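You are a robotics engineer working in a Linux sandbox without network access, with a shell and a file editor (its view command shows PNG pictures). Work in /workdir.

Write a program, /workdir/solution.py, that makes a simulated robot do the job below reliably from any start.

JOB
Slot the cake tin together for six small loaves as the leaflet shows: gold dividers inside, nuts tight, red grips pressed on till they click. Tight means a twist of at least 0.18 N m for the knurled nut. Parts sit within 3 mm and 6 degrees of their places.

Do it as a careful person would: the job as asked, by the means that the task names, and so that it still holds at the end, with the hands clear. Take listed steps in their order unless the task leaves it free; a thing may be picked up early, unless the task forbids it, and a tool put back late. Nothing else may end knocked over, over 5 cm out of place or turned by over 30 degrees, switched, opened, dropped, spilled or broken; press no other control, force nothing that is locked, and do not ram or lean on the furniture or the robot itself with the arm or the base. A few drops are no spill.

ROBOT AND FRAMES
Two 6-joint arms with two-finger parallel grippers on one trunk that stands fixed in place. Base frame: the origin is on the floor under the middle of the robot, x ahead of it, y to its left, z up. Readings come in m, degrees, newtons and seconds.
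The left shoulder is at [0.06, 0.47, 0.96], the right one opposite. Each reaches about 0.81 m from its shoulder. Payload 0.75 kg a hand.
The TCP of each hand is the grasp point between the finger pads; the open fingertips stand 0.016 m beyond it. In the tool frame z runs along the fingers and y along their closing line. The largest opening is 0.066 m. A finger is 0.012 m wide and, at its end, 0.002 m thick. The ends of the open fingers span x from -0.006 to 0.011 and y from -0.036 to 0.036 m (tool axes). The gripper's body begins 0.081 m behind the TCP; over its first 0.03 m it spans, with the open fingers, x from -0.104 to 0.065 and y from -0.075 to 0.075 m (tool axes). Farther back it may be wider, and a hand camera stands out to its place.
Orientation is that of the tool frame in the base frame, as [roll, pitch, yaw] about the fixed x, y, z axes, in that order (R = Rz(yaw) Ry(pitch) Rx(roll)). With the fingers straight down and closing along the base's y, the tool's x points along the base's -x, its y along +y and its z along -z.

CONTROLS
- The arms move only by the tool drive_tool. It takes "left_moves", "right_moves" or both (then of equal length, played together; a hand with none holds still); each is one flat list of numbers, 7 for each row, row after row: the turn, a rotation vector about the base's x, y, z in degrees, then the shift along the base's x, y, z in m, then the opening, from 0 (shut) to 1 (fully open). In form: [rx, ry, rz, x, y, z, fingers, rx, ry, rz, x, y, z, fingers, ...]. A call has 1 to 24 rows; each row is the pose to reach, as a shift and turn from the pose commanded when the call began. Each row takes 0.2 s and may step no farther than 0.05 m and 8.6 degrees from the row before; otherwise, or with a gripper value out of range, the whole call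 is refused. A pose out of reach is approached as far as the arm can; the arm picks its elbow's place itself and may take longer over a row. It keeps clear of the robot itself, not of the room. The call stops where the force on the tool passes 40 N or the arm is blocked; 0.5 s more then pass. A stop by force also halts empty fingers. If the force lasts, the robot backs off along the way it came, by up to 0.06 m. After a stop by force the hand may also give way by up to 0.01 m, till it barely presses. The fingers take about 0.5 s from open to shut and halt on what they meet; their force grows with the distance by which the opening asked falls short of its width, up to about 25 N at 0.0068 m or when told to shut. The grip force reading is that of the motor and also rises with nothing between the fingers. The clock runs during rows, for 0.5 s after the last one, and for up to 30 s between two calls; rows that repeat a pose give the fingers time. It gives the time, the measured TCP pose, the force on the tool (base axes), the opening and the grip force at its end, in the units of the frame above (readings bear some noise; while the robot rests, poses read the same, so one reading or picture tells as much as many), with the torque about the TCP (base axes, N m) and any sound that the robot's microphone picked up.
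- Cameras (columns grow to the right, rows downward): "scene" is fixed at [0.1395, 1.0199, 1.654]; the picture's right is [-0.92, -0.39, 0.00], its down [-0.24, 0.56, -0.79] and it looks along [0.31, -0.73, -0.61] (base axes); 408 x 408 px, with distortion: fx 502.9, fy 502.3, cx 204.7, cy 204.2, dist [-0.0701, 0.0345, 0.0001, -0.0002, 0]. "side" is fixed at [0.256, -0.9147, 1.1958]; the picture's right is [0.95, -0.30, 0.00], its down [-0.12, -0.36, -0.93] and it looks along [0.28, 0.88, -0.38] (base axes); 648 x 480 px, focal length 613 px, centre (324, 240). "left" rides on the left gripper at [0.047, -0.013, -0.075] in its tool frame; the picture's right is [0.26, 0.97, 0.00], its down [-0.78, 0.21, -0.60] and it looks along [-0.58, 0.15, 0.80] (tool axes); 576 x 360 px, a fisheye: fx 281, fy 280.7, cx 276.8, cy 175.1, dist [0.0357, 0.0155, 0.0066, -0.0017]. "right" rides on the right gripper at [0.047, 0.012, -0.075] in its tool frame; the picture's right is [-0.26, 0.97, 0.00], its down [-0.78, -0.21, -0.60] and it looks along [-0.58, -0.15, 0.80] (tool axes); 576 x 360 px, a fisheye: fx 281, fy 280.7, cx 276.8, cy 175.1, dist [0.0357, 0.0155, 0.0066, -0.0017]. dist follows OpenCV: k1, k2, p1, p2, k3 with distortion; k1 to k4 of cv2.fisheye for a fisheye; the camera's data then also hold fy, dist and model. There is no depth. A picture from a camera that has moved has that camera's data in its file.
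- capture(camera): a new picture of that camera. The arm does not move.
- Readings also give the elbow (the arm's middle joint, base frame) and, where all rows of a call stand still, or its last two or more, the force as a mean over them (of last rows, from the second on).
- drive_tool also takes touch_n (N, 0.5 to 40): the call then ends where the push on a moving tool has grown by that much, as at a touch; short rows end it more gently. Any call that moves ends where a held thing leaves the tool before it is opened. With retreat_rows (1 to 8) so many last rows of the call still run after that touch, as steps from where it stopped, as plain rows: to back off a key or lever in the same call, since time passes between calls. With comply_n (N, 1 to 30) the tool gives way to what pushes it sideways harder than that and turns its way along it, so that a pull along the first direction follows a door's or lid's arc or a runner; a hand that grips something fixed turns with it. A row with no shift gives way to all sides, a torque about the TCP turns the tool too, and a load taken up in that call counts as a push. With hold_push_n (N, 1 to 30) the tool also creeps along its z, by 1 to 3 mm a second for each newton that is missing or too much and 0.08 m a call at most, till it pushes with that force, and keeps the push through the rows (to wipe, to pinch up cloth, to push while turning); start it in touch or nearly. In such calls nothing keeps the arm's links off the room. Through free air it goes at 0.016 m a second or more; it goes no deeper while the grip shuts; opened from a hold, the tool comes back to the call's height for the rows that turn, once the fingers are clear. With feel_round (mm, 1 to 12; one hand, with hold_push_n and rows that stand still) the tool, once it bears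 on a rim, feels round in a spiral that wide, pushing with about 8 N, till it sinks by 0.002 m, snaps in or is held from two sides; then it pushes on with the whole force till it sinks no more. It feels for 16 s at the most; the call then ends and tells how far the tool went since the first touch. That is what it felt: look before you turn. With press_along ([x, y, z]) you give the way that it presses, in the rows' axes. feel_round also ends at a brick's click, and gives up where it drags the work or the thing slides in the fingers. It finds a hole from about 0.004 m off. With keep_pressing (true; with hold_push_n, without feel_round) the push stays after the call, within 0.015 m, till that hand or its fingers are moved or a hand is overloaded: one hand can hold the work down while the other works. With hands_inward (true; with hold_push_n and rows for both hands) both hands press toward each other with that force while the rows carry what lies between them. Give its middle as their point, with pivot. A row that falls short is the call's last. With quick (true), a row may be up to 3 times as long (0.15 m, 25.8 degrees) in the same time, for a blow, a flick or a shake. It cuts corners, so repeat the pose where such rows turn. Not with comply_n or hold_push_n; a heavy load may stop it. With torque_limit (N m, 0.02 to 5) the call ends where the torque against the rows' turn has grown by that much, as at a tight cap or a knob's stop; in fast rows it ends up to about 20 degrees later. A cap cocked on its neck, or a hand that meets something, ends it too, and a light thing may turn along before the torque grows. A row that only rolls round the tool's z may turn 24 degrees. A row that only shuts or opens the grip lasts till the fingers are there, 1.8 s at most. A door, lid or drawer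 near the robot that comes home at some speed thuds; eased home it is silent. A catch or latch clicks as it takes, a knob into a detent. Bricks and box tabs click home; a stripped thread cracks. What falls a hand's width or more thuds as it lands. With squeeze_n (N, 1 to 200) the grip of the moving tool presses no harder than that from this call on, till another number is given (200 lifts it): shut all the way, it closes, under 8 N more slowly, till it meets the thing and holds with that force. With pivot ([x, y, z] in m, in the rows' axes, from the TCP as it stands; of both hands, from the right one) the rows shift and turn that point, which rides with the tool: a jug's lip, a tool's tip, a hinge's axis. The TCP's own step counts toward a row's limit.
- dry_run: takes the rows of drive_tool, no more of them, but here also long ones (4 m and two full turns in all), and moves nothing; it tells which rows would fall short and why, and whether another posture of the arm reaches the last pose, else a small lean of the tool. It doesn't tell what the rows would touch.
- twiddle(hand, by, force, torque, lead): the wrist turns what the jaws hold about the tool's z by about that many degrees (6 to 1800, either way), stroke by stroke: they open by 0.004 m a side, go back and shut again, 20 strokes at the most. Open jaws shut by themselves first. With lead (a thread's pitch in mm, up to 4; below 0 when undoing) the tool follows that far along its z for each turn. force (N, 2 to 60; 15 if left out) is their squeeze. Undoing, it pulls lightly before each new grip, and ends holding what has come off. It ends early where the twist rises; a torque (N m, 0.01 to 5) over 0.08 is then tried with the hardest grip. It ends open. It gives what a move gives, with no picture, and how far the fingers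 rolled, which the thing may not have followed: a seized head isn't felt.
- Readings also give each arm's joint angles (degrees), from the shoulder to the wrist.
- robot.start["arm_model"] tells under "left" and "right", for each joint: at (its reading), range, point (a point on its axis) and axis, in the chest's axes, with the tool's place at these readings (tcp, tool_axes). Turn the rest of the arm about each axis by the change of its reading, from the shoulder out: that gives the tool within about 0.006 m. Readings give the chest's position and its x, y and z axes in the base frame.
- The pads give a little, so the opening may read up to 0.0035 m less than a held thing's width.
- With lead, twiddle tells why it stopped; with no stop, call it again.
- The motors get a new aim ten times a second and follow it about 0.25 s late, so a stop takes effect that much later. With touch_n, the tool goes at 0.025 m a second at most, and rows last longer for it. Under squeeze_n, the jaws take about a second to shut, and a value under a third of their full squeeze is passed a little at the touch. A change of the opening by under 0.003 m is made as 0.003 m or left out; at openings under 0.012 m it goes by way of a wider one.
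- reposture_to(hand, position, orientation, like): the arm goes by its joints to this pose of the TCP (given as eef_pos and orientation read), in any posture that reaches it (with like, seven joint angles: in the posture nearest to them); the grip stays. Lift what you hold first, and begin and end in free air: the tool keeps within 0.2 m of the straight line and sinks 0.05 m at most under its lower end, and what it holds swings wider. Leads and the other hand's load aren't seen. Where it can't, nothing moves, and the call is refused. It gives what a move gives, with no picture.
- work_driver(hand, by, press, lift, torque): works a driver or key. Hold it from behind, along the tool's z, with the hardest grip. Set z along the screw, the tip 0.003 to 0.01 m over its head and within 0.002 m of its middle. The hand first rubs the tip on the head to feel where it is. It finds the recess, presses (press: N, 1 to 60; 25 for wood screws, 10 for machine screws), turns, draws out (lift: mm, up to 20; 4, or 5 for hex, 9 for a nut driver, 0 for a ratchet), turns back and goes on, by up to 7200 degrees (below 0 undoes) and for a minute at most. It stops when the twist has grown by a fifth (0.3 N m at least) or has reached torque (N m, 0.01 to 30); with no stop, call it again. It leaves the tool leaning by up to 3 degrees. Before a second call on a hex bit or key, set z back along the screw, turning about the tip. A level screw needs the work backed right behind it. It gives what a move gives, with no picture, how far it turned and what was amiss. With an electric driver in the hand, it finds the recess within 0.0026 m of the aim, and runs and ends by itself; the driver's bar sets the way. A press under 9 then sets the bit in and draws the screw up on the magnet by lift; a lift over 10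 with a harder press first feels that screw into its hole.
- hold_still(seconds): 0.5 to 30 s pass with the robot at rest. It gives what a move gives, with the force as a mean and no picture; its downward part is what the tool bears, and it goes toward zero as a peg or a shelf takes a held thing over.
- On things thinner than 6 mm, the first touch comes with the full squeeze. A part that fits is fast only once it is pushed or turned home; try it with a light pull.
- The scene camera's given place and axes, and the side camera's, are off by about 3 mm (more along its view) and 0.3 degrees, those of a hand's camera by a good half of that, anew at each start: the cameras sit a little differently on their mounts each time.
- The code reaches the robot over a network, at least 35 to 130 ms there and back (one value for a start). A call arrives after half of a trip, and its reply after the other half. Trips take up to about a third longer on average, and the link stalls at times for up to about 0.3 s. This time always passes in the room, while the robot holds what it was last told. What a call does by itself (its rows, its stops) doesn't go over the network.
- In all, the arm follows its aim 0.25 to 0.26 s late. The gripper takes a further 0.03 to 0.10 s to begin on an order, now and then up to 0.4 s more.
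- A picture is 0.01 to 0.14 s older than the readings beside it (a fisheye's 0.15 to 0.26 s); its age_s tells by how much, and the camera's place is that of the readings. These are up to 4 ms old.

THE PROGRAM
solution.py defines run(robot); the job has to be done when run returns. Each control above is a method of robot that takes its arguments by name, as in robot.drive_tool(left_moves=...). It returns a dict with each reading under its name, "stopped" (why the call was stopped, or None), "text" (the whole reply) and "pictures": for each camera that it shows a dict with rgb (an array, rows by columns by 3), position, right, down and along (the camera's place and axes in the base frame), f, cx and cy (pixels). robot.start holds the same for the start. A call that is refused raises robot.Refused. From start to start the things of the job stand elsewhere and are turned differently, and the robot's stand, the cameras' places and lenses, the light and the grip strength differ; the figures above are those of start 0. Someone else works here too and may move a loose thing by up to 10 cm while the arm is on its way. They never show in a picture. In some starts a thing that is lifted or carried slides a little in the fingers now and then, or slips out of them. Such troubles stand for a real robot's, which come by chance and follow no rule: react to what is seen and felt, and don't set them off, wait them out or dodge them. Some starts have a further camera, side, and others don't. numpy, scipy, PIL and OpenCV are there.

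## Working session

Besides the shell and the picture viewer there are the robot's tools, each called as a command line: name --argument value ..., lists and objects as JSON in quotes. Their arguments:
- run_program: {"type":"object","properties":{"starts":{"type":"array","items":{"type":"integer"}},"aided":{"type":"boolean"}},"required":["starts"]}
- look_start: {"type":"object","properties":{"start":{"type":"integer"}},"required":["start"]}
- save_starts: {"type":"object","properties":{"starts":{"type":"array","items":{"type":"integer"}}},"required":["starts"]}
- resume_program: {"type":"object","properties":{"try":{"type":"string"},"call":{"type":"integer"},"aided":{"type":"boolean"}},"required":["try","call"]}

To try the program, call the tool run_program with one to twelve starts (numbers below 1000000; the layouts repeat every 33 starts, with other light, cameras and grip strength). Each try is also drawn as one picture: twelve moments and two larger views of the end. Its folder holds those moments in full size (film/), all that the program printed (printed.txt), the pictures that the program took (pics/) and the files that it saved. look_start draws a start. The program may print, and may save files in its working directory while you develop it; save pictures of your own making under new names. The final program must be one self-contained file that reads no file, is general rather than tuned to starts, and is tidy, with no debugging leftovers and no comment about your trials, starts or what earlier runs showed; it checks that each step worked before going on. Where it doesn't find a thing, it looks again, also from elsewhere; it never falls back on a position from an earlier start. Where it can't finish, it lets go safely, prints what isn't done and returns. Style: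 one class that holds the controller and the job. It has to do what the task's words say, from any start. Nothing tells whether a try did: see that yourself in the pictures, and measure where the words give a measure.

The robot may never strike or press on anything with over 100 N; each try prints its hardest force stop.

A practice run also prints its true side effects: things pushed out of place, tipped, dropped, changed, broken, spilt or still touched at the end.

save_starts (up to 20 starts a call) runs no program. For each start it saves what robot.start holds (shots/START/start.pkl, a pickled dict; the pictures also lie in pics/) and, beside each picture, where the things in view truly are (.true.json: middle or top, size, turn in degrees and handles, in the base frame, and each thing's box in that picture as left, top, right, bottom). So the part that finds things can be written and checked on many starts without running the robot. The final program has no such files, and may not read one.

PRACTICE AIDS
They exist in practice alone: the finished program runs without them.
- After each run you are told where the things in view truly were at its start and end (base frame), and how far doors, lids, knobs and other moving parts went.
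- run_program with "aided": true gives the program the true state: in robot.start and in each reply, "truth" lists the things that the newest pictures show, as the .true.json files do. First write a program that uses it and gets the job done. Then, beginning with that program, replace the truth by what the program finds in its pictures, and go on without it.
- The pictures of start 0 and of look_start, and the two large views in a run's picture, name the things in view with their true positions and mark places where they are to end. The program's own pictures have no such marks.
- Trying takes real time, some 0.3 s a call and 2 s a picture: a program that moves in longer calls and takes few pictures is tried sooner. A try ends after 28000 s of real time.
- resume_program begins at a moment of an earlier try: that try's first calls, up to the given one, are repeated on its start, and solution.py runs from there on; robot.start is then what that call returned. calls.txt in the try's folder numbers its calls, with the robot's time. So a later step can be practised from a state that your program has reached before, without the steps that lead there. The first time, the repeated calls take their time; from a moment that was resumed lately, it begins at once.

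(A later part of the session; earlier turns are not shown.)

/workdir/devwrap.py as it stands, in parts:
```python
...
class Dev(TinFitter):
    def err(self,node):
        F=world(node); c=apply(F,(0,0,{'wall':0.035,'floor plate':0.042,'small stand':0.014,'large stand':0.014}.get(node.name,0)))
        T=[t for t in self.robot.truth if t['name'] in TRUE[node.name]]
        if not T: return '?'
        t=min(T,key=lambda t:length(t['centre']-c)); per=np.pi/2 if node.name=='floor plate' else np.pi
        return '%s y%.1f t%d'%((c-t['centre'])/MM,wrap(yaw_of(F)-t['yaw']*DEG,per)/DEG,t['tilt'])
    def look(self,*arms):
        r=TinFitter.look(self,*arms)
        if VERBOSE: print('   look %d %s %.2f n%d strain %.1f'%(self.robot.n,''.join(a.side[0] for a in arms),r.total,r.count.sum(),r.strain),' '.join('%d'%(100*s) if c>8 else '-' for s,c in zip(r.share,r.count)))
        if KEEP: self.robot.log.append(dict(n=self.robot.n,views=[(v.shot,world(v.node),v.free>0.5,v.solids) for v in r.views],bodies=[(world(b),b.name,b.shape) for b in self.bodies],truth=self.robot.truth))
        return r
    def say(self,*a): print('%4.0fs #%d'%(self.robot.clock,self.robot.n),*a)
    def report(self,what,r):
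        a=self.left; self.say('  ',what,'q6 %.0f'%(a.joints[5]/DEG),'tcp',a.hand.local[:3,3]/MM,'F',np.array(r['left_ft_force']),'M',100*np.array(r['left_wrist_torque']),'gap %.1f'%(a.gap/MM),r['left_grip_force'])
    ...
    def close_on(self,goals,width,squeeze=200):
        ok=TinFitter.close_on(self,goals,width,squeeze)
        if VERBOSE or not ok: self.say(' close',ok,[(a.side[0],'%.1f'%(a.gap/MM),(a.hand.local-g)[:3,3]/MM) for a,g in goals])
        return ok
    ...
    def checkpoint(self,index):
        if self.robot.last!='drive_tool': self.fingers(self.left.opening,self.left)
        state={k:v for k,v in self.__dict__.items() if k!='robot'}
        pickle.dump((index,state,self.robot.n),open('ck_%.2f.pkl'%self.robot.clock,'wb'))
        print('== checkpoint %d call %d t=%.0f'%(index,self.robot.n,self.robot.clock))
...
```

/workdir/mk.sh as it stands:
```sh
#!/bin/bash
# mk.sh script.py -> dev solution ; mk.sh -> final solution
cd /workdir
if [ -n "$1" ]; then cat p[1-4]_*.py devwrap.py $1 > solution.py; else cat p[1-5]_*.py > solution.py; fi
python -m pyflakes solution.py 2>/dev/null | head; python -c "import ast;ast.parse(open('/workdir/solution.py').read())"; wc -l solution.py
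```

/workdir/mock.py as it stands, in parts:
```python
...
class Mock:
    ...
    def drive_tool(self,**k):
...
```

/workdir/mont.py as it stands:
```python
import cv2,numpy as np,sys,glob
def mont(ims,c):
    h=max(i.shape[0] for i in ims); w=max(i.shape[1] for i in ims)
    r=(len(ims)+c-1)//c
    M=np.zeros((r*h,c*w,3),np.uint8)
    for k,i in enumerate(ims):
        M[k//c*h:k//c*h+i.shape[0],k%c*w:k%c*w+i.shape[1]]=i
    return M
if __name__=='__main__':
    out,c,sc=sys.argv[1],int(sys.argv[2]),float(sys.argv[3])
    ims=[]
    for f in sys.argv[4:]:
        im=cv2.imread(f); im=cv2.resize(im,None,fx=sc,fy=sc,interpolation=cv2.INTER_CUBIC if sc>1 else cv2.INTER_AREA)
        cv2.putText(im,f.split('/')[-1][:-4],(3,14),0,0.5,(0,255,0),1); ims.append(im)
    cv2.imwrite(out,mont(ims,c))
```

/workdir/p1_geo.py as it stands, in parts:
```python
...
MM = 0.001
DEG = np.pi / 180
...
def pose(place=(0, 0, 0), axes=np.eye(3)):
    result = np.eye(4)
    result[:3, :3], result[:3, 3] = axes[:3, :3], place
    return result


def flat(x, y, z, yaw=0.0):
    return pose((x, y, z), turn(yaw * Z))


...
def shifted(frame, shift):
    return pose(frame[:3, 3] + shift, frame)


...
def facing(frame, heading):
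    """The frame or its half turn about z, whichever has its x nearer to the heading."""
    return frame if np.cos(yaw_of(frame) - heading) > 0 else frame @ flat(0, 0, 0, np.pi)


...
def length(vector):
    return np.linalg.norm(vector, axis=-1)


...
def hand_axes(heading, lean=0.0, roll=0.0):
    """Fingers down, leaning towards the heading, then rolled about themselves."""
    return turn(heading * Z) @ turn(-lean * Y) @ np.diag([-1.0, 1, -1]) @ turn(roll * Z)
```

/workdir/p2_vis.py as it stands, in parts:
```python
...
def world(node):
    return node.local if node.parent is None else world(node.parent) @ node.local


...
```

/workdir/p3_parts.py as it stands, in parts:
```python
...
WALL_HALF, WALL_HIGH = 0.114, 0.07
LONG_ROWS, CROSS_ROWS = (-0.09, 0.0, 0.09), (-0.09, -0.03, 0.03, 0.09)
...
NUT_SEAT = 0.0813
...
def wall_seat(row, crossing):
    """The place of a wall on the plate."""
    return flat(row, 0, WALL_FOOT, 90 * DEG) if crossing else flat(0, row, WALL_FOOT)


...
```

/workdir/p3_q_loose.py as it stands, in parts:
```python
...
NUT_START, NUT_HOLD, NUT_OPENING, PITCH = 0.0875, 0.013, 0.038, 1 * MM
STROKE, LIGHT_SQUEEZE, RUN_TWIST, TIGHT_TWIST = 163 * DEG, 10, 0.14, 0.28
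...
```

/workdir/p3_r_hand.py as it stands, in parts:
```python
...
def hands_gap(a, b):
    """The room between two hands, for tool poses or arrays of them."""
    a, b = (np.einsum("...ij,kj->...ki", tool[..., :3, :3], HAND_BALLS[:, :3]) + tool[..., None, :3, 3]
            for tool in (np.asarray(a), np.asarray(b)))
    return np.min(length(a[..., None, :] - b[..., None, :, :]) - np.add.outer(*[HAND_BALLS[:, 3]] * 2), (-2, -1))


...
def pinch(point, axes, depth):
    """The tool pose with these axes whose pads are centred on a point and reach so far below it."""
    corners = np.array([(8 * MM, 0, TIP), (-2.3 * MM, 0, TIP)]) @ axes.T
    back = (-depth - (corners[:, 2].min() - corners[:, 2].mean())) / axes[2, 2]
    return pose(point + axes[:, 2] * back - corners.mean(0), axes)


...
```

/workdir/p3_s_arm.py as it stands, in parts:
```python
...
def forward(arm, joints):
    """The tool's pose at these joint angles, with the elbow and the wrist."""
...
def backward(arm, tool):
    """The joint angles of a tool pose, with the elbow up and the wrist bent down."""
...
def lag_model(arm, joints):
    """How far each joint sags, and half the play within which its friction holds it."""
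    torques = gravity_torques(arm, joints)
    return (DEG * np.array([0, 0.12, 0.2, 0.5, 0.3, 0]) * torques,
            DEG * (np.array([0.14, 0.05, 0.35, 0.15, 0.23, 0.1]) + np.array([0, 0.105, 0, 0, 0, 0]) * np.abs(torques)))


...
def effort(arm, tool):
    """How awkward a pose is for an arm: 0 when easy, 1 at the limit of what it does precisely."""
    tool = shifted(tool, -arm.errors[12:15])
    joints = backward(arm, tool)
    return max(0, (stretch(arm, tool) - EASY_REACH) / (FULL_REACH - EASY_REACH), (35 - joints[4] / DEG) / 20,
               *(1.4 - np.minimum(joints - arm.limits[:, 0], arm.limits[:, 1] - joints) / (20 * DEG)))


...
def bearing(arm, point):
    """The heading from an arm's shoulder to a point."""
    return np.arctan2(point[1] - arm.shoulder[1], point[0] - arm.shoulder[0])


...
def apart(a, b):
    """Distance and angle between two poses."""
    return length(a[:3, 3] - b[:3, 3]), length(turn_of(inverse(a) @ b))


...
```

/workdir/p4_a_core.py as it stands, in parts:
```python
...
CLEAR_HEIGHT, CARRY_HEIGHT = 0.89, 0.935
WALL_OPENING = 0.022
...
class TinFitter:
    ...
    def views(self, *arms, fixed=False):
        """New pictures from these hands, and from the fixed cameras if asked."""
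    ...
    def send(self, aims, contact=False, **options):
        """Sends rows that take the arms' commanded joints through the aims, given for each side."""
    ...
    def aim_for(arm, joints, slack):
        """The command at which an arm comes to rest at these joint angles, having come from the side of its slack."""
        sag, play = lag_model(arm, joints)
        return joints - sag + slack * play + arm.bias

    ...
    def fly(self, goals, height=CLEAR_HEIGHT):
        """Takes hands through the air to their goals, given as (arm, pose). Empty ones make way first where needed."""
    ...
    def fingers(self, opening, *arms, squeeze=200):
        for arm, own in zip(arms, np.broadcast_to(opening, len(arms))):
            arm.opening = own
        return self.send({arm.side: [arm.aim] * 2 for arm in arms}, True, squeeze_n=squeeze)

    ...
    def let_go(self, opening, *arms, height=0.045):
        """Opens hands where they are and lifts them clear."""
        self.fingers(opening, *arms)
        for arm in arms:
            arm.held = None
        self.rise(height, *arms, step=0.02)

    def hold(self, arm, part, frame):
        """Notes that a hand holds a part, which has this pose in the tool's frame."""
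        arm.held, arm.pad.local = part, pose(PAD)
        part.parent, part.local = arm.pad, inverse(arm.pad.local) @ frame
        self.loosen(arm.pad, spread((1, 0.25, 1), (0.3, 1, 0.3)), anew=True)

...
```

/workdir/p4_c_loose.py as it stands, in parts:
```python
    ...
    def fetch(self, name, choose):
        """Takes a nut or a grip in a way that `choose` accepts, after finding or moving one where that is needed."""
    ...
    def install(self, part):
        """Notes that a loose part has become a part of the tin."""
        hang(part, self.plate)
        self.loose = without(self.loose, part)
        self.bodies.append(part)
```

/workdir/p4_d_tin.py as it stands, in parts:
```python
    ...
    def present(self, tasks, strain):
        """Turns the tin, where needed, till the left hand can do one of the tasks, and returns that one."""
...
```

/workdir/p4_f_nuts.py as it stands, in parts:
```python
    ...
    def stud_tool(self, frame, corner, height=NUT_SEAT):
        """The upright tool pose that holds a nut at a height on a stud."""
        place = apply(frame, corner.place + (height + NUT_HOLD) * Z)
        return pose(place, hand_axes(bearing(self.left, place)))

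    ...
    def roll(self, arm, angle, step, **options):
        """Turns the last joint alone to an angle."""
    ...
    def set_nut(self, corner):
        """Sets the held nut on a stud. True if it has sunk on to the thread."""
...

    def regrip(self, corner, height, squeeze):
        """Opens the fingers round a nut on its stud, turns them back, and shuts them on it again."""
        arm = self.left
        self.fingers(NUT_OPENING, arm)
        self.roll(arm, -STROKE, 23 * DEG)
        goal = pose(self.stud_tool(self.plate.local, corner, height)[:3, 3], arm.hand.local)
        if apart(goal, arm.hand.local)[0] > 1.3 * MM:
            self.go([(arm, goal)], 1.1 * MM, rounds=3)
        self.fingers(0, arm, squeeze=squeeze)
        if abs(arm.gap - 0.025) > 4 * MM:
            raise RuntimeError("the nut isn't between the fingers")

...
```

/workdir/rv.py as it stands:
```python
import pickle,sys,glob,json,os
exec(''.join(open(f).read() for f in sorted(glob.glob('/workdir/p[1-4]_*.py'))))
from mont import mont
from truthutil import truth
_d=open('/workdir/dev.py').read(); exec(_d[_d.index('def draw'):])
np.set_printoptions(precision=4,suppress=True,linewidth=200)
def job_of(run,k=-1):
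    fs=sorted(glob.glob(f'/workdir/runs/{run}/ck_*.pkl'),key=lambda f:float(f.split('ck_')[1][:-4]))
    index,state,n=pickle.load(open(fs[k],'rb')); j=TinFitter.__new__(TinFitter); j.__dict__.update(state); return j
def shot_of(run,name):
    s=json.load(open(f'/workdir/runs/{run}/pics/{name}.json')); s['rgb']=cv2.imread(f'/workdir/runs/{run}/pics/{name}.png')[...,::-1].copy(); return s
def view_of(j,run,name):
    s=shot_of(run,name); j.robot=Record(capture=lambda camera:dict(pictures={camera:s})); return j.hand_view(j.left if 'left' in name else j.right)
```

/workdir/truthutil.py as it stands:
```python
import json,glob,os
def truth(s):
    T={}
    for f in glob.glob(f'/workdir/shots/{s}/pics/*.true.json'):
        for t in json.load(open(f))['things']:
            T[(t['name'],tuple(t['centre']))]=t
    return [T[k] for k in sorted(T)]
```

```bash
cd /workdir && python - <<'EOF'
s=open('p4_f_nuts.py').read()
s=s.replace('''    def regrip(self''','''    def steady_hold(self, frame, corner):
        """How the right hand can best pinch a wall of the tin while the left one turns a nut at a corner."""
        at_work = self.stud_tool(frame, corner)
        rolls = np.array([at_work @ flat(0, 0, 0, angle * DEG) for angle in range(0, 360, 30)])
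        holds = []
        for row, offset, crossing in [*product(LONG_ROWS[::2], (-0.06, 0, 0.06), [False]),
                                      *product(CROSS_ROWS, (-0.045, 0.045), [True])]:
            middle = facing(frame @ wall_seat(row, crossing) @ pose(offset * X), bearing(self.right, frame[:3, 3]))
            for lean in (0, 12, 24):
                tool = middle @ pinch((WALL_HIGH - 8 * MM) * Z, hand_axes(0, lean * DEG), 7 * MM)
                between_hands = min(hands_gap(shifted(tool, rise * Z), rolls).min() for rise in (0, 0.06))
                strain = max(effort(self.right, tool), 1.5 - between_hands / 0.03)
                holds.append(Record(tool=tool, strain=strain, cost=max(strain, 0.4) + lean / 200 - apart(tool, at_work)[0]))
        return min(holds, key=lambda hold: hold.cost)

    def steady(self, corner):
        """Has the right hand hold the tin, which would turn along with the nut."""
        arm = self.right
        arm.opening = WALL_OPENING
        for _ in range(3):
            self.fly([(arm, shifted(self.steady_hold(self.plate.local, corner).tool, 0.05 * Z))], CARRY_HEIGHT)
            self.look(arm)
            if self.close_on([(arm, self.steady_hold(self.plate.local, corner).tool)], 2 * MM):
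                return
            self.let_go(WALL_OPENING, arm, height=0.06)
        raise RuntimeError("can't hold the tin still")

    def regrip(self''')
open('p4_f_nuts.py','w').write(s)
EOF
cat > s4.py <<'EOF'
VERBOSE=True; KEEP=False
def script(j,index):
    arm=j.left
    if index<4:
        def strain(frame,corner):
            t=j.stud_tool(frame, corner, NUT_START + 0.015)
            return max(effort(arm,t),1+(j.front-0.05-t[0,3])/0.04)
        c=j.present(j.corners, strain); j.c=c
        j.fetch("nut", j.choose_nut_hold)
        print('set',j.set_nut(c))
        c.nut, arm.held = arm.held, None
        j.install(c.nut)
        j.steady(c)
        height=NUT_START
        j.fingers(0, arm, squeeze=LIGHT_SQUEEZE)
        for k in range(6):
            height = max(NUT_SEAT, height - (STROKE - arm.joints[5]) / (2 * np.pi) * PITCH)
            r = j.roll(arm, STROKE, 23 * DEG, torque_limit=RUN_TWIST); j.report('run',r)
            c.nut.local=pose(c.place+height*Z)
            j.regrip(c,height,LIGHT_SQUEEZE); j.look(arm); j.say(j.err(c.nut),j.err(j.plate))
        j.checkpoint(4)
    c=j.c; height=NUT_SEAT
    for k in range(3):
        r = j.roll(arm, STROKE, 23 * DEG, torque_limit=RUN_TWIST); j.report('run',r)
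        if r['stopped']: break
        j.regrip(c,height,LIGHT_SQUEEZE)
    print(r['text'])
    j.look(arm); j.say(j.err(c.nut),j.err(j.plate))
    j.regrip(c,height,200); j.checkpoint(5)
    def yaw(): 
        j.views(arm); T=j.robot.truth
        t=min([t for t in T if 'nut' in t['name']],key=lambda t:length(t['centre']-world(c.nut)[:3,3])); p=[t for t in T if 'plate' in t['name']][0]
        return t['yaw'],p['yaw'],p['centre']
    for k in range(16):
        r=j.send({'left':[arm.aim+np.r_[0,0,0,0,0,5*DEG]]*1},True); print('aim %.1f q %.1f'%(arm.aim[5]/DEG,arm.joints[5]/DEG),'Mz',r['left_wrist_torque'][2],'gap %.1f'%(arm.gap/MM),yaw(),r['stopped'])
        if r['stopped']: break
EOF
./mk.sh s4.py
```

```text
2246 solution.py
```

resume_program --try "015_start0" --call 361 --aided true

```text
start 0: the program crashed; ended at 607 s after 91 calls; force stops 0; side effects: tin side0 is still touched; tin nut2 is still touched; picture: runs/019_start0/film.png
truly, at the start (base frame, m): tin floor plate middle [0.54, -0.076, 0.782], turned -91.0 degrees; side wall middle [0.565, 0.23, 0.783], turned -90.0 degrees; side wall middle [0.675, 0.23, 0.783], turned -90.0 degrees; middle divider middle [0.62, 0.23, 0.783], turned -90.0 degrees; end wall middle [0.532, -0.271, 0.783], turned -1.0 degrees; end wall middle [0.529, -0.391, 0.783], turned -1.0 degrees; cross divider middle [0.531, -0.331, 0.783], turned -1.0 degrees; cross divider middle [0.528, -0.451, 0.783], turned -1.0 degrees; knurled nut middle [0.488, 0.23, 0.755], turned 71.0 degrees; knurled nut middle [0.477, 0.395, 0.747], turned 113.0 degrees; knurled nut middle [0.425, 0.197, 0.755], turned -90.0 degrees; knurled nut middle [0.438, 0.09, 0.754], turned -119.0 degrees; tin grip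 middle [0.372, 0.348, 0.752], turned -99.0 degrees; tin grip middle [0.493, 0.175, 0.759], turned -90.0 degrees; small wall stand middle [0.545, 0.23, 0.754], turned -90.0 degrees
truly, at the end (base frame, m): tin floor plate middle [0.41, -0.08, 0.782], turned -57.0 degrees; side wall middle [0.336, -0.133, 0.779], turned -58.0 degrees; side wall middle [0.486, -0.033, 0.779], turned -58.0 degrees; middle divider middle [0.411, -0.083, 0.779], turned -57.0 degrees; end wall middle [0.459, -0.159, 0.779], turned 33.0 degrees; end wall middle [0.363, -0.007, 0.779], turned 33.0 degrees; cross divider middle [0.427, -0.108, 0.779], turned 34.0 degrees; cross divider middle [0.395, -0.057, 0.779], turned 34.0 degrees; knurled nut middle [0.457, 0.231, 0.755], turned 72.0 degrees; knurled nut middle [0.477, 0.395, 0.747], turned 113.0 degrees; knurled nut middle [0.44, 0.056, 0.821], turned -17.0 degrees; knurled nut middle [0.382, 0.275, 0.755], turned -6.0 degrees; tin grip middle [0.371, 0.428, 0.748], turned -99.0 degrees; tin grip middle [0.463, 0.176, 0.759], turned -89.0 degrees; small wall stand middle [0.514, 0.232, 0.754], turned -89.0 degrees; large wall stand middle [0.53, -0.389, 0.754], turned -91.0 degrees
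 838.2] F [ 1.3 -2.6  1.5] M [-1. -3.  2.] gap 24.5 9.3
   look 427 l 0.71 n297 strain 2.4 84 46 83 77 - - 77 - - 69 46
 565s #427 [1.9 1.  0.1] y-88.4 t0 [1.4 0.5 0. ] y-0.4 t0
 569s #428    run q6 163 tcp [425.9  53.7 840.7] F [ 5.6 -5.9 -3.5] M [ 8.  9. -2.] gap 24.5 9.9
   look 435 l 0.73 n259 strain 2.2 85 45 86 73 - - 75 - - 77 55
 579s #435 [2.  1.3 0.2] y40.7 t0 [1.9 0.7 0. ] y-0.3 t0
 583s #436    run q6 163 tcp [425.   54.5 834. ] F [ 2.4 -3.3  2.3] M [1. 8. 3.] gap 24.5 9.1
   look 443 l 0.75 n288 strain 1.5 86 47 85 68 - - 78 - - 89 48
 592s #443 [2.4 1.3 0.2] y0.6 t0 [1.1 0.8 0. ] y-0.4 t0
== checkpoint 4 call 444 t=594
   [stop] 598s stopped in row 15 (left hand): the torque grew by the amount asked; the commanded pose is now the me
 598s #445    run q6 161 tcp [420.9  55.7 834.4] F [ 3.5 -2.4  2.3] M [13. 21. -7.] gap 24.1 21.0
clock: 597.7
left_eef_pos: [0.4197, 0.0548, 0.8366]
left_orientation: [179.1, 0.1, -29.6]
left_ft_force: [3.5, -2.4, 2.3]
left_wrist_torque: [0.13, 0.21, -0.07]
left_finger_gap: 0.0241
left_grip_force: 21.0
left_joint angles: [48.8, 47.2, 0.0, 59.0, 0.9, 73.6, -161.1]
left_elbow: [0.232, 0.274, 1.12]
right_eef_pos: [0.3664, -0.1833, 0.813]
right_orientation: [179.8, -2.0, -52.1]
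right_ft_force: [-0.3, -0.1, -0.4]
right_wrist_torque: [-0.04, -0.02, 0.05]
right_finger_gap: 0.0017
right_grip_force: 24.6
right_joint angles: [44.0, 26.6, 0.0, 102.3, -2.6, 51.5, -82.3]
right_elbow: [0.1949, -0.3392, 1.2008]
left joints allow a turn about the tool's z of: [10.0, -330.0]
chest position: [0.0001, 0.0001, 0.9598]
chest axes: [[1.0, 0.0, 0.0], [0.0, 1.0, 0.0], [0.0, 0.0, 1.0]]
stopped in row 15 (left hand): the torque grew by the amount asked; the commanded pose is now the measured one
   look 446 l 0.68 n262 strain 4.1 82 71 54 65 - 81 63 32 - 75 67
 598s #446 [3.1 1.5 1.2] y-46.0 t0 [2.5 0.9 0. ] y-0.0 t0
end calls 452 t 607.1
Traceback (most recent call last):
  File "solution.py", line 2205, in run
    try: script(job,index)
         ~~~~~~^^^^^^^^^^^
  File "solution.py", line 2239, in script
    j.regrip(c,height,200); j.checkpoint(5)
    ~~~~~~~~^^^^^^^^^^^^^^
  File "solution.py", line 2012, in regrip
    raise RuntimeError("the nut isn't between the fingers")
RuntimeError: the nut isn't between the fingers
```

```bash
cd /workdir && cut -c1-170 runs/019_start0/printed.txt | head -30; ls runs/019_start0 runs/019_start0/pics runs/019_start0/film
```

```text
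resumed /workdir/runs/015_start0/ck_470.00.pkl 3
   look 363 l 0.85 n104 strain 2.2 85 - - - - - - - - 89
 480s #369  close True [('l', '24.1', array([-0.8,  0.2, -0.5]))]
 490s #374  held [ 2.5  0.9 -0.1] y-86.4 t0 | plate [1.4 1.3 0. ] y0.1 t0 | pad [-1.5  0.2 -1.2  0.  -0.1 -0. ]
 494s #379  held [ 2.1  1.6 -0.8] y-86.4 t0 | plate [1.6 1.3 0. ] y0.1 t0 | pad [-1.4  0.1 -1.5  0.  -0.  -0. ]
set True
   look 390 r 0.77 n399 strain 1.7 72 75 78 58 - 81 79 84 84 76 -
 513s #396  close True [('r', '1.7', array([-0.3, -1.1, -0.9]))]
 517s #398    run q6 162 tcp [427.2  53.1 835.6] F [-0.5  1.1  8.6] M [15. 11.  1.] gap 24.5 11.0
   look 404 l 0.69 n305 strain 4.2 83 49 81 74 - - 74 - - 54 66
 526s #404 [ 2.4  1.5 -0.2] y42.1 t0 [1.7 1.2 0. ] y0.1 t0
 530s #405    run q6 162 tcp [425.8  53.8 842.7] F [ 2.6 -3.8 -1.2] M [11. 14.  2.] gap 24.5 7.7
   look 412 l 0.73 n300 strain 3.7 83 44 85 75 - - 75 - - 72 64
 539s #412 [ 2.4  1.  -0.1] y-1.7 t0 [2.1 0.6 0. ] y0.3 t0
 543s #413    run q6 163 tcp [424.6  54.  839.9] F [ 2.8 -3.  -0.5] M [15.  5.  4.] gap 24.5 8.9
   look 420 l 0.71 n301 strain 3.6 82 45 84 78 - - 76 - - 74 46
 552s #420 [ 2.3  1.6 -0. ] y-46.5 t0 [1.5 1.1 0. ] y-0.5 t0
 557s #421    run q6 163 tcp [425.5  53.7 838.2] F [ 1.3 -2.6  1.5] M [-1. -3.  2.] gap 24.5 9.3
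   look 427 l 0.71 n297 strain 2.4 84 46 83 77 - - 77 - - 69 46
 565s #427 [1.9 1.  0.1] y-88.4 t0 [1.4 0.5 0. ] y-0.4 t0
 569s #428    run q6 163 tcp [425.9  53.7 840.7] F [ 5.6 -5.9 -3.5] M [ 8.  9. -2.] gap 24.5 9.9
   look 435 l 0.73 n259 strain 2.2 85 45 86 73 - - 75 - - 77 55
 579s #435 [2.  1.3 0.2] y40.7 t0 [1.9 0.7 0. ] y-0.3 t0
 583s #436    run q6 163 tcp [425.   54.5 834. ] F [ 2.4 -3.3  2.3] M [1. 8. 3.] gap 24.5 9.1
   look 443 l 0.75 n288 strain 1.5 86 47 85 68 - - 78 - - 89 48
 592s #443 [2.4 1.3 0.2] y0.6 t0 [1.1 0.8 0. ] y-0.4 t0
== checkpoint 4 call 444 t=594
   [stop] 598s stopped in row 15 (left hand): the torque grew by the amount asked; the commanded pose is now the me
 598s #445    run q6 161 tcp [420.9  55.7 834.4] F [ 3.5 -2.4  2.3] M [13. 21. -7.] gap 24.1 21.0
clock: 597.7
runs/019_start0:
calls.txt
ck_593.70.pkl
ck_9999.pkl
film
film.png
pics
printed.txt
solution.py

runs/019_start0/film:
00_468s.png
01_468s.png
02_494s.png
03_494s.png
04_523s.png
05_523s.png
06_551s.png
07_551s.png
08_583s.png
09_583s.png
10_607s.png
11_607s.png

runs/019_start0/pics:
404_left.json
404_left.png
414_left.json
414_left.png
415_right.json
415_right.png
420_left.json
420_left.png
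421_right.json
421_right.png
432_right.json
432_right.png
447_left.json
447_left.png
455_left.json
455_left.png
464_left.json
464_left.png
471_left.json
471_left.png
479_left.json
479_left.png
488_left.json
488_left.png
491_left.json
491_left.png
```

View /workdir/runs/019_start0/film.png

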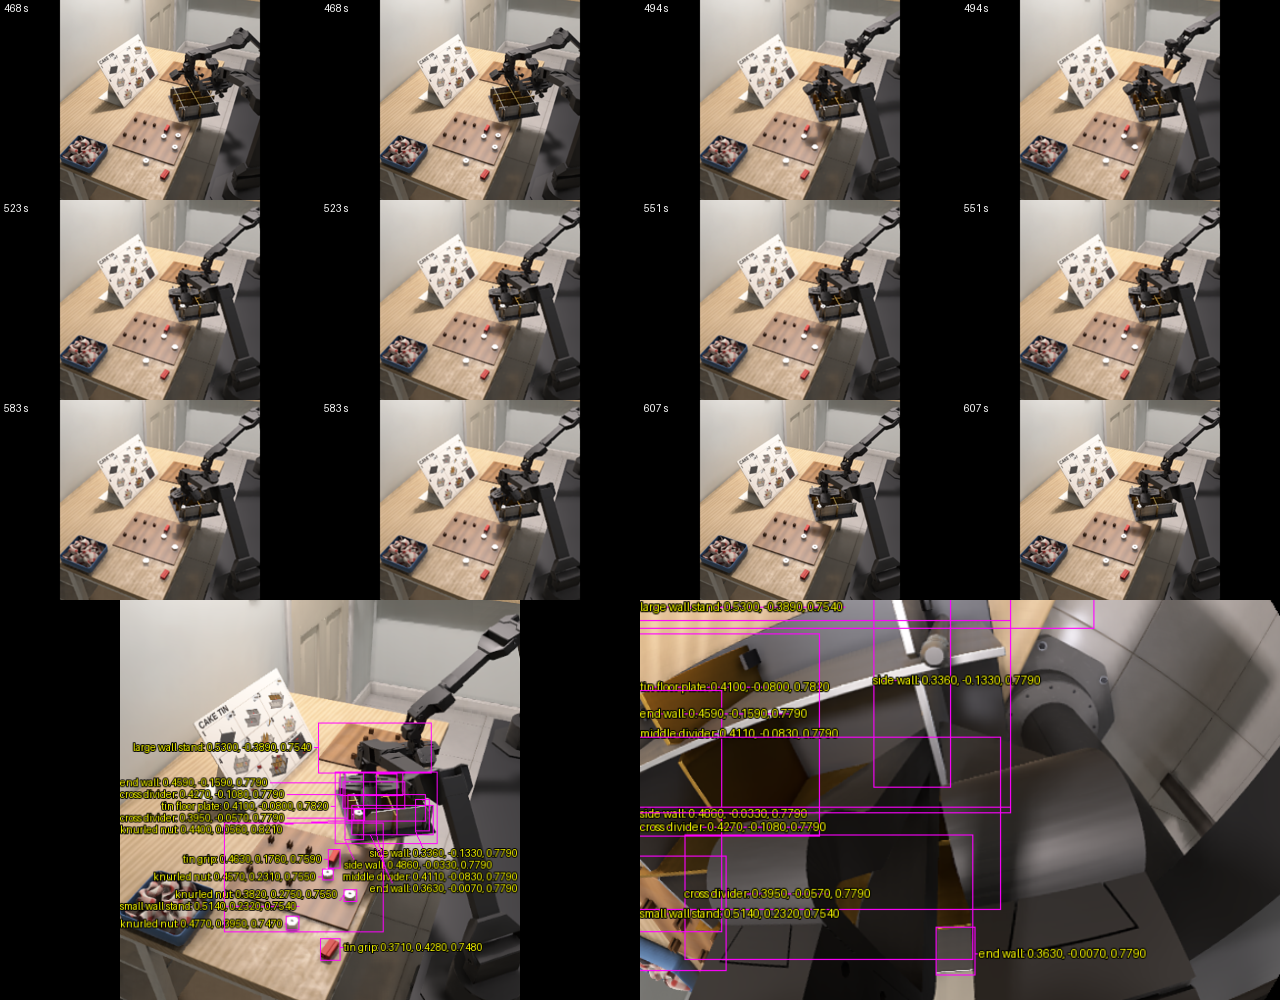

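```bash
cd /workdir && tail -9 runs/019_start0/calls.txt; cat > t.py <<'EOF'
exec(open('rv.py').read())
j=job_of('019_start0')
a=j.left
print(a.gap,a.hand.local[:3,3],a.read[:3,3],'goal',j.stud_tool(j.plate.local,j.c)[:3,3])
print('joints',a.joints/DEG,'\naim',a.aim/DEG,'\nbias',a.bias/DEG,'\nslack',a.slack, lag_model(a,a.joints)[0]/DEG)
j=job_of('019_start0',0); a=j.left
print('joints',a.joints/DEG,'\naim',a.aim/DEG,'\nbias',a.bias/DEG,'\nslack',a.slack)
print(forward(a,a.aim)[0][:3,3]-a.read[:3,3])
a=[cv2.imread('runs/019_start0/pics/%s.png'%n) for n in ('447_left','488_left','491_left')]+[cv2.resize(cv2.imread('runs/019_start0/film/11_607s.png'),(576,360))]
im=np.vstack([np.hstack(a[:2]),np.hstack(a[2:])]); cv2.imwrite('v/a.png',(255*(im/255.)**0.8).astype(np.uint8))
EOF
python t.py; grep -h -i "commanded pose" runs/*/printed.txt | cut -c1-250 | sort | uniq | head; grep -n -i "stop" xc.py | head
```

```text
444 593.7 s drive_tool
445 597.7 s drive_tool
446 598.0 s capture
447 599.9 s drive_tool
448 603.5 s drive_tool
449 604.3 s drive_tool
450 605.1 s drive_tool
451 605.9 s drive_tool
452 607.1 s drive_tool
0.0 [0.422  0.0538 0.8318] [0.4209 0.053  0.8337] goal [0.4221 0.0565 0.8343]
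joints [ -48.5302   46.8931   60.1772   -1.7741   71.5277 -159.4704] 
aim [ -44.3101   47.1222   59.1965   -1.0676   72.9812 -158.8747] 
bias [ 5.837   0.7354 -0.6757  0.5751  0.6311  1.4959] 
slack [1.     1.     1.     1.     0.5512 1.    ] [ 0.      1.0223  0.6422 -0.0104 -0.0285  0.    ]
joints [ -48.7079   47.2332   58.8279   -0.8847   73.5804 -162.1568] 
aim [ -48.815    45.7254   57.2527   -0.9439   74.4132 -162.5982] 
bias [-0.0087  0.307  -0.9163 -0.1108  0.7191 -0.211 ] 
slack [-1.     -1.      1.     -0.9187 -1.     -0.0731]
[ 0.0041 -0.0065  0.0226]
   [stop] 590s stopped in row 6 (left hand): the held thing left the tool; the commanded pose is now the measured o
   [stop] 598s stopped in row 15 (left hand): the torque grew by the amount asked; the commanded pose is now the me
   [stop] 601s stopped in row 12 (left hand): the held thing left the tool; the commanded pose is now the measured 
down t 51.3 tcp [0.4972 0.0554 0.8467] F [ 1.1 -1.6 -1.2] M [-0.07 -0.1  -0.01] gap 0.0241 grip 24.9 {'stopped': "stopped in row 4 (left hand): the force on the tool changed by as much as was asked; the commanded pose now lies on the row's line, as f
stopped in row 15 (left hand): the torque grew by the amount asked; the commanded pose is now the measured one
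stopped: stopped in row 2 (left hand): the held thing left the tool; the commanded pose is now the measured one
stopped: stopped in row 3 (left hand): the held thing left the tool; the commanded pose is now the measured one
stopped: stopped in row 4 (left hand): the arm was blocked; the commanded pose is now the measured one
stopped: stopped in row 4 (left hand): the force on the tool changed by as much as was asked; the commanded pose now lies on the row's line, as far along as the tool got
twiddle t 250.6 tcp [0.4759 0.0689 0.786 ] F [-2.1  2.9  0. ] M [-0.13 -0.1   0.01] gap 0.0659 grip 0.0 {'stopped': 'the force on the tool changed by as much as was asked; the commanded pose is now the measured one', 'fingers rolled': 153.0, 'strokes
63:                if reply['stopped']: arm.aim=arm.aim+miss
65:            if reply['stopped']: print('stopped:',reply['stopped']); break
```

View /workdir/v/a.png

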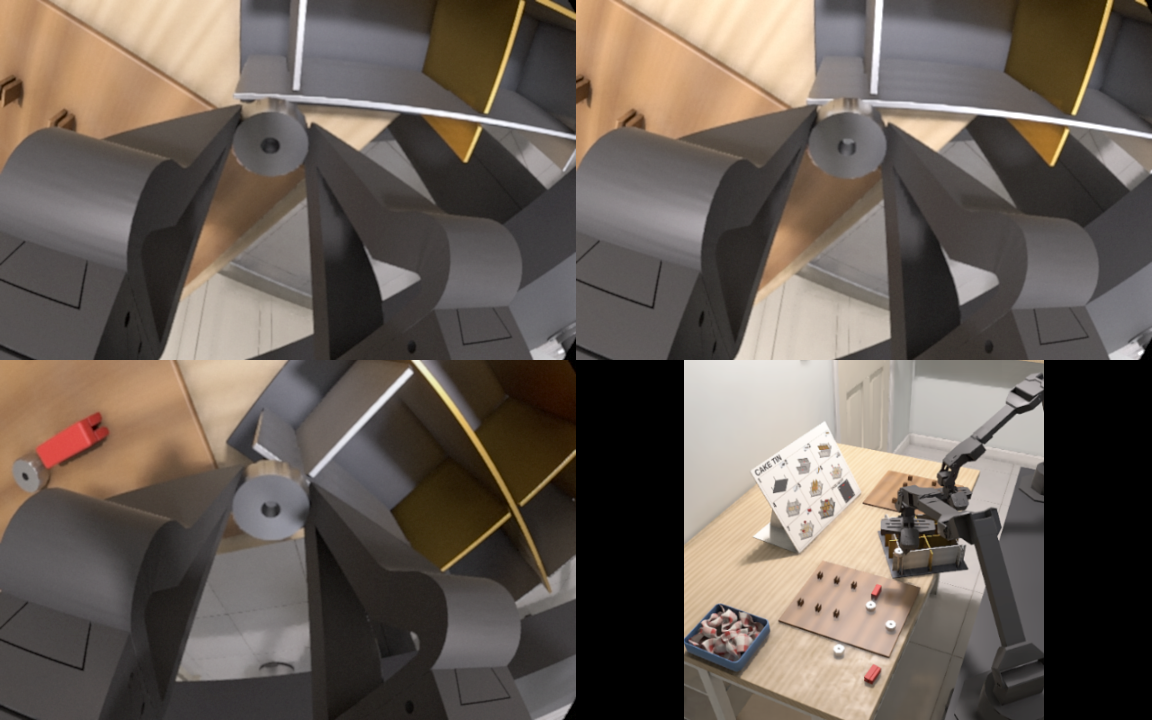

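```bash
cd /workdir
cat > s5.py <<'EOF'
VERBOSE=True; KEEP=False
def script(j,index):
    arm=j.left; c=j.c
    def show(t,r): print(t,'pos',np.array(r['left_eef_pos'])/MM,'q',np.array(r['left_joint angles']),'F',np.array(r['left_ft_force']),'M',100*np.array(r['left_wrist_torque']),'gap %.1f'%(r['left_finger_gap']/MM),r['stopped'])
    R=j.robot
    show('before',R.drive_tool(left_moves=[0,0,0,0,0,0,0]*2))
    r = j.roll(arm, STROKE, 23 * DEG, torque_limit=RUN_TWIST); show('stop',r)
    show('still',R.hold_still(seconds=1))
    show('zero',R.drive_tool(left_moves=[0,0,0,0,0,0,0]*3))
    show('open',R.drive_tool(left_moves=[0,0,0,0,0,0,0.6]*3))
    show('zero',R.drive_tool(left_moves=[0,0,0,0,0,0,0.6]*3))
    show('up10',R.drive_tool(left_moves=[0,0,0,0,0,0.01,0.6]*3))
    show('up10',R.drive_tool(left_moves=[0,0,0,0,0,0.01,0.6]*3))
    show('up20',R.drive_tool(left_moves=[0,0,0,0,0,0.02,0.6]*3))
    show('up20',R.drive_tool(left_moves=[0,0,0,0,0,0.02,0.6]*3))
    show('touch',R.drive_tool(left_moves=sum([[0,0,0,0,0.004*k,0,0.6] for k in range(1,9)],[]),touch_n=0.5))
    show('zero',R.drive_tool(left_moves=[0,0,0,0,0,0,0.6]*3))
    show('zero',R.drive_tool(left_moves=[0,0,0,0,0,0,0.6]*3))
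    show('roll',R.drive_tool(left_moves=sum([[0,0,8*k,0,0,0,0.6] for k in range(1,9)],[]),torque_limit=0.02))
    show('zero',R.drive_tool(left_moves=[0,0,0,0,0,0,0.6]*3))
    print(R.reply.keys())
EOF
./mk.sh s5.py
```

```text
2231 solution.py
```

resume_program --try "019_start0" --call 444 --aided true

```text
start 0: the program ran to its end; ended at 616 s after 15 calls; force stops 0; side effects: tin side0 is still touched; picture: runs/020_start0/film.png
truly, at the start (base frame, m): tin floor plate middle [0.54, -0.076, 0.782], turned -91.0 degrees; side wall middle [0.565, 0.23, 0.783], turned -90.0 degrees; side wall middle [0.675, 0.23, 0.783], turned -90.0 degrees; middle divider middle [0.62, 0.23, 0.783], turned -90.0 degrees; end wall middle [0.532, -0.271, 0.783], turned -1.0 degrees; end wall middle [0.529, -0.391, 0.783], turned -1.0 degrees; cross divider middle [0.531, -0.331, 0.783], turned -1.0 degrees; cross divider middle [0.528, -0.451, 0.783], turned -1.0 degrees; knurled nut middle [0.488, 0.23, 0.755], turned 71.0 degrees; knurled nut middle [0.477, 0.395, 0.747], turned 113.0 degrees; knurled nut middle [0.425, 0.197, 0.755], turned -90.0 degrees; knurled nut middle [0.438, 0.09, 0.754], turned -119.0 degrees; tin grip middle [0.372, 0.348, 0.752], turned -99.0 degrees; tin grip middle [0.493, 0.175, 0.759], turned -90.0 degrees; small wall stand middle [0.545, 0.23, 0.754], turned -90.0 degrees
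truly, at the end (base frame, m): tin floor plate middle [0.4, -0.083, 0.782], turned -53.0 degrees; side wall middle [0.329, -0.137, 0.779], turned -53.0 degrees; side wall middle [0.473, -0.029, 0.779], turned -53.0 degrees; middle divider middle [0.401, -0.083, 0.779], turned -53.0 degrees; end wall middle [0.455, -0.154, 0.779], turned 37.0 degrees; end wall middle [0.346, -0.012, 0.779], turned 37.0 degrees; cross divider middle [0.419, -0.107, 0.779], turned 37.0 degrees; cross divider middle [0.383, -0.059, 0.779], turned 37.0 degrees; knurled nut middle [0.457, 0.231, 0.755], turned 72.0 degrees; knurled nut middle [0.477, 0.395, 0.747], turned 113.0 degrees; knurled nut middle [0.419, 0.056, 0.821], turned -7.0 degrees; knurled nut middle [0.382, 0.275, 0.755], turned -6.0 degrees; tin grip middle [0.371, 0.428, 0.748], turned -99.0 degrees; tin grip middle [0.463, 0.176, 0.759], turned -89.0 degrees; small wall stand middle [0.514, 0.232, 0.754], turned -89.0 degrees; large wall stand middle [0.53, -0.389, 0.754], turned -91.0 degrees
ose is now the measured one
still pos [419.9  55.1 836.3] q [  48.8   47.1    0.    59.2    0.9   73.4 -160.7] F [ 3.2 -3.5  2.8] M [ 0. 21. -8.] gap 24.1 None
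zero pos [419.9  55.1 836.3] q [  48.8   47.1    0.    59.2    0.9   73.3 -160.5] F [ 3.3 -3.1  1.4] M [12. 15. -8.] gap 24.1 None
open pos [420.1  54.9 836.1] q [  48.8   47.1    0.    59.3    0.9   73.2 -160.5] F [ 3.2 -3.8  0.4] M [11. 11. -1.] gap 39.1 None
zero pos [420.  55. 836.] q [  48.8   47.1    0.    59.4    0.9   73.2 -160.5] F [ 3.4 -3.2  0.7] M [ 4. 11.  1.] gap 39.1 None
up10 pos [417.8  57.4 838.3] q [  48.8   47.1    0.    59.     0.9   74.7 -160.1] F [-1.3  2.1 -1.4] M [-16. -10.  -1.] gap 39.1 None
up10 pos [417.7  57.7 843.7] q [  48.8   47.     0.    57.9    0.9   76.2 -160.1] F [ 0.1  0.6 -2.2] M [-11.  -6.   3.] gap 39.1 None
up20 pos [418.2  56.9 862.1] q [  48.7   46.3    0.    55.7    0.9   79.3 -160.1] F [ 0.3 -0.3 -2.7] M [-10. -12.  -2.] gap 39.1 None
up20 pos [418.7  56.5 882.5] q [  48.7   45.4    0.    53.4    0.9   82.4 -160. ] F [ 1.   0.3 -2.3] M [-9. -6.  3.] gap 39.1 None
   [stop] 610s stopped in row 2 (left hand): the force on the tool changed by as much as was asked; the commanded p
touch pos [419.2  56.1 885.7] q [  48.7   45.     0.    53.5    0.9   82.3 -160. ] F [ 2.1 -2.9  0.9] M [10.  9.  0.] gap 39.1 stopped in row 2 (left hand): the force on the tool changed by as much as was asked; the commanded pose now lies on the row's line, as far along as the tool got
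zero pos [419.2  56.2 885.5] q [  48.7   45.     0.    53.5    0.9   82.3 -160. ] F [ 1.6 -2.7  1.4] M [10. 11.  2.] gap 39.1 None
zero pos [419.1  56.2 885.4] q [  48.7   45.     0.    53.5    0.9   82.3 -160. ] F [ 2.  -1.8  1.6] M [7. 7. 1.] gap 39.1 None
roll pos [419.9  56.8 880.4] q [ 48.8  45.    0.   54.5   0.4  81.1 -95.9] F [ 4.5 -5.3  1.1] M [ 9. 11.  1.] gap 39.1 None
zero pos [419.8  56.9 880.3] q [ 48.8  45.    0.   54.5   0.4  81.1 -95.8] F [ 2.9 -3.2  0.8] M [10.  4. -1.] gap 39.1 None
dict_keys(['stopped', 'text', 'clock', 'left_eef_pos', 'left_orientation', 'left_ft_force', 'left_mean force', 'left_wrist_torque', 'left_finger_gap', 'left_grip_force', 'left_joint angles', 'left_elbow', 'right_eef_pos', 'right_orientation', 'right_ft_force', 'right_mean force', 'right_wrist_torque', 'right_finger_gap', 'right_grip_force', 'right_joint angles', 'right_elbow', "left joints allow a turn about the tool's z of", 'chest position', 'chest axes', 'truth', 'pictures'])
end calls 459 t 615.9
```

```bash
cd /workdir && head -5 runs/020_start0/printed.txt | cut -c1-220
```

```text
resumed /workdir/runs/019_start0/ck_593.70.pkl 4
before pos [421.2  54.9 836.9] q [ 48.7  47.2   0.   58.9   0.9  73.5 162.1] F [ 7.3 -7.7 -0.4] M [16.  5. -5.] gap 24.9 None
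   [stop] 599s stopped in row 15 (left hand): the torque grew by the amount asked; the commanded pose is now the me
stop pos [419.9  55.1 836.3] q [  48.8   47.1    0.    59.2    0.9   73.4 -161.1] F [ 4.1 -4.1  2.3] M [ 17.  17. -16.] gap 24.1 stopped in row 15 (left hand): the torque grew by the amount asked; the commanded pose is n
still pos [419.9  55.1 836.3] q [  48.8   47.1    0.    59.2    0.9   73.4 -160.7] F [ 3.2 -3.5  2.8] M [ 0. 21. -8.] gap 24.1 None
```

```bash
cd /workdir && cat > s5.py <<'EOF'
VERBOSE=True; KEEP=False
def script(j,index):
    arm=j.left; c=j.c
    def show(t):
        m=j.aim_for(arm,arm.joints,arm.slack)-arm.aim
        print(t,'z %.1f'%(arm.read[2,3]/MM),'miss',m/DEG,'mm',(forward(arm,arm.aim+m)[0]-forward(arm,arm.aim)[0])[:3,3]/MM,'slack',arm.slack)
    def mv(t,shift,rot=0):
        q=arm.aim; T=forward(arm,q)[0]; n=int(max(length(shift)/0.02,abs(rot)/8))+1
        j.send({'left':[backward(arm,shifted(T,np.array(shift)*k/n)@flat(0,0,0,rot*DEG*k/n)) for k in range(1,n+1)]},True); show(t)
    show('before')
    r = j.roll(arm, STROKE, 23 * DEG, torque_limit=RUN_TWIST)
    arm.aim=arm.joints.copy(); show('stop')
    j.fingers(0.04,arm); show('open')
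    mv('up30',(0,0,.03)); mv('up30',(0,0,.03)); mv('up30',(0,0,.03)); mv('down20',(0,0,-.02)); mv('up20',(0,0,.02))
    mv('roll',(0,0,0),-10); mv('roll',(0,0,0),-60); mv('roll',(0,0,0),-100);mv('roll',(0,0,0),-100)
    mv('down20',(0,0,-.02)); mv('up20',(0,0,.02)); mv('side',(-.05,.05,0)); mv('side',(-.05,.05,0)); mv('back',(.1,-.1,0)); mv('down20',(0,0,-.02)); mv('roll',(0,0,0),100);mv('roll',(0,0,0),100); mv('up20',(0,0,.02));mv('roll',(0,0,0),-100);mv('roll',(0,0,0),-100)
EOF
./mk.sh s5.py
```

```text
2226 solution.py
```

resume_program --try "019_start0" --call 444

```text
start 0: the program ran to its end; ended at 636 s after 22 calls; force stops 0; side effects: tin side0 is still touched; picture: runs/021_start0/film.png
truly, at the start (base frame, m): tin floor plate middle [0.54, -0.076, 0.782], turned -91.0 degrees; side wall middle [0.565, 0.23, 0.783], turned -90.0 degrees; side wall middle [0.675, 0.23, 0.783], turned -90.0 degrees; middle divider middle [0.62, 0.23, 0.783], turned -90.0 degrees; end wall middle [0.532, -0.271, 0.783], turned -1.0 degrees; end wall middle [0.529, -0.391, 0.783], turned -1.0 degrees; cross divider middle [0.531, -0.331, 0.783], turned -1.0 degrees; cross divider middle [0.528, -0.451, 0.783], turned -1.0 degrees; knurled nut middle [0.488, 0.23, 0.755], turned 71.0 degrees; knurled nut middle [0.477, 0.395, 0.747], turned 113.0 degrees; knurled nut middle [0.425, 0.197, 0.755], turned -90.0 degrees; knurled nut middle [0.438, 0.09, 0.754], turned -119.0 degrees; tin grip middle [0.372, 0.348, 0.752], turned -99.0 degrees; tin grip middle [0.493, 0.175, 0.759], turned -90.0 degrees; small wall stand middle [0.545, 0.23, 0.754], turned -90.0 degrees
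truly, at the end (base frame, m): tin floor plate middle [0.4, -0.083, 0.782], turned -53.0 degrees; side wall middle [0.329, -0.137, 0.779], turned -53.0 degrees; side wall middle [0.473, -0.029, 0.779], turned -53.0 degrees; middle divider middle [0.401, -0.084, 0.779], turned -53.0 degrees; end wall middle [0.455, -0.155, 0.779], turned 37.0 degrees; end wall middle [0.347, -0.012, 0.779], turned 37.0 degrees; cross divider middle [0.419, -0.107, 0.779], turned 37.0 degrees; cross divider middle [0.383, -0.059, 0.779], turned 37.0 degrees; knurled nut middle [0.457, 0.231, 0.755], turned 72.0 degrees; knurled nut middle [0.477, 0.395, 0.747], turned 113.0 degrees; knurled nut middle [0.419, 0.055, 0.821], turned -7.0 degrees; knurled nut middle [0.382, 0.275, 0.755], turned -6.0 degrees; tin grip middle [0.371, 0.428, 0.748], turned -99.0 degrees; tin grip middle [0.463, 0.176, 0.759], turned -89.0 degrees; small wall stand middle [0.514, 0.232, 0.754], turned -89.0 degrees; large wall stand middle [0.53, -0.389, 0.754], turned -91.0 degrees
 stopped in row 15 (left hand): the torque grew by the amount asked; the commanded pose is now the me
stop z 836.4 miss [-0.1 -1.7 -1.2 -0.3  0.5 -0.1] mm [ 3.  -7.  22.3] slack [-1.  -1.   1.  -0.9 -1.   1. ]
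open z 836.3 miss [-0.2 -1.7 -1.2 -0.2  0.4 -0.2] mm [ 3.2 -7.3 22.2] slack [-1.  -1.   1.  -0.9 -1.   1. ]
up30 z 852.9 miss [-0.2  0.  -2.4 -0.1  1.5 -1.1] mm [ 2.  -5.4 12.4] slack [-1.  -1.  -1.  -0.8  1.   0.3]
up30 z 882.8 miss [-0.1 -0.3 -1.9 -0.2  0.9 -1.2] mm [ 1.7 -4.8 12.4] slack [-1.  -1.  -1.  -0.7  1.  -0.4]
up30 z 911.3 miss [-0.1  0.1 -2.3 -0.1  1.1 -1.2] mm [ 1.6 -4.5 11. ] slack [-1.  -1.  -1.  -0.7  1.  -1. ]
down20 z 900.8 miss [-0.1  0.1 -2.6 -0.2  1.3 -1.2] mm [ 1.9 -5.4 12.9] slack [-1.  -0.6  1.  -0.7 -1.  -0.5]
up20 z 912.5 miss [-0.1  0.  -2.4 -0.2  1.1 -1.2] mm [ 1.7 -4.6 12.2] slack [-1.  -1.  -1.  -0.7  1.  -1. ]
roll z 915.2 miss [-0.1 -0.  -2.8 -0.   1.4 -1.1] mm [ 2.3 -4.6 15. ] slack [-1.  -1.  -1.  -0.7  1.  -1. ]
roll z 925.1 miss [-0.5 -0.1 -4.7  1.1  3.2 -1.4] mm [ 2.2 -4.5 25.2] slack [-1.  -1.  -1.  -0.7  1.  -1. ]
roll z 929.7 miss [-0.3  1.7 -9.   0.1  6.9 -1. ] mm [ 1.5 -6.  30.3] slack [-1.  -1.  -1.  -0.7  1.  -1. ]
roll z 918.1 miss [ 0.2  1.8 -6.7 -1.6  4.7 -0.5] mm [ 1.4 -6.7 18.3] slack [-1.  -1.  -1.  -0.7  1.  -1. ]
down20 z 898.7 miss [ 0.2  1.7 -5.2 -1.6  4.  -0.4] mm [ 0.5 -6.  11.1] slack [-1.  -0.6  1.  -0.7 -1.  -0.5]
up20 z 912.3 miss [ 0.2  1.7 -5.5 -1.6  4.1 -0.9] mm [ 0.3 -5.3 12.3] slack [-1.  -1.  -1.  -0.7  1.  -1. ]
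side z 921.7 miss [ 0.5  0.9 -4.1 -1.6  3.3 -0.4] mm [ 3.8 -6.2 13.3] slack [-1.  -1.   1.  -0.9 -1.  -1. ]
side z 926.3 miss [ 0.6  0.6 -3.6 -1.6  3.2 -0.2] mm [ 4.2 -6.5 13.6] slack [-1. -1.  1. -1. -1. -1.]
back z 929.5 miss [ 0.4  1.9 -5.7 -1.6  4.2 -0.8] mm [ 1.7 -4.1 11.1] slack [ 1.   1.  -1.  -0.6  1.   1. ]
down20 z 914.8 miss [ 0.4  1.9 -5.9 -1.5  4.3 -0.8] mm [ 2.9 -5.6 12.7] slack [ 1.   1.   1.  -0.6 -1.   1. ]
roll z 909.9 miss [ 0.1  3.  -7.1  0.1  5.9 -1.5] mm [ 3.4 -2.3  7.9] slack [ 1.   1.   1.  -0.6 -1.   1. ]
roll z 895.9 miss [-0.3  2.9 -4.1  1.   2.6 -1.9] mm [ 3.3 -2.7 -6.2] slack [ 1.   1.   1.  -0.6 -1.   1. ]
up20 z 911.0 miss [-0.3  2.6 -4.2  1.   2.8 -1.8] mm [ 3.1 -2.4 -3.5] slack [ 1.   0.6 -1.  -0.6  1.   0.5]
roll z 930.1 miss [-0.2  2.8 -8.1  0.3  6.4 -1.4] mm [ 2.6 -3.8 15.8] slack [ 1.   0.6 -1.  -0.6  1.  -1. ]
roll z 917.6 miss [ 0.5  3.2 -6.5 -1.5  4.6 -0.7] mm [ 3.  -4.3  3.1] slack [ 1.   0.6 -1.  -0.6  1.  -1. ]
end calls 466 t 635.8
```

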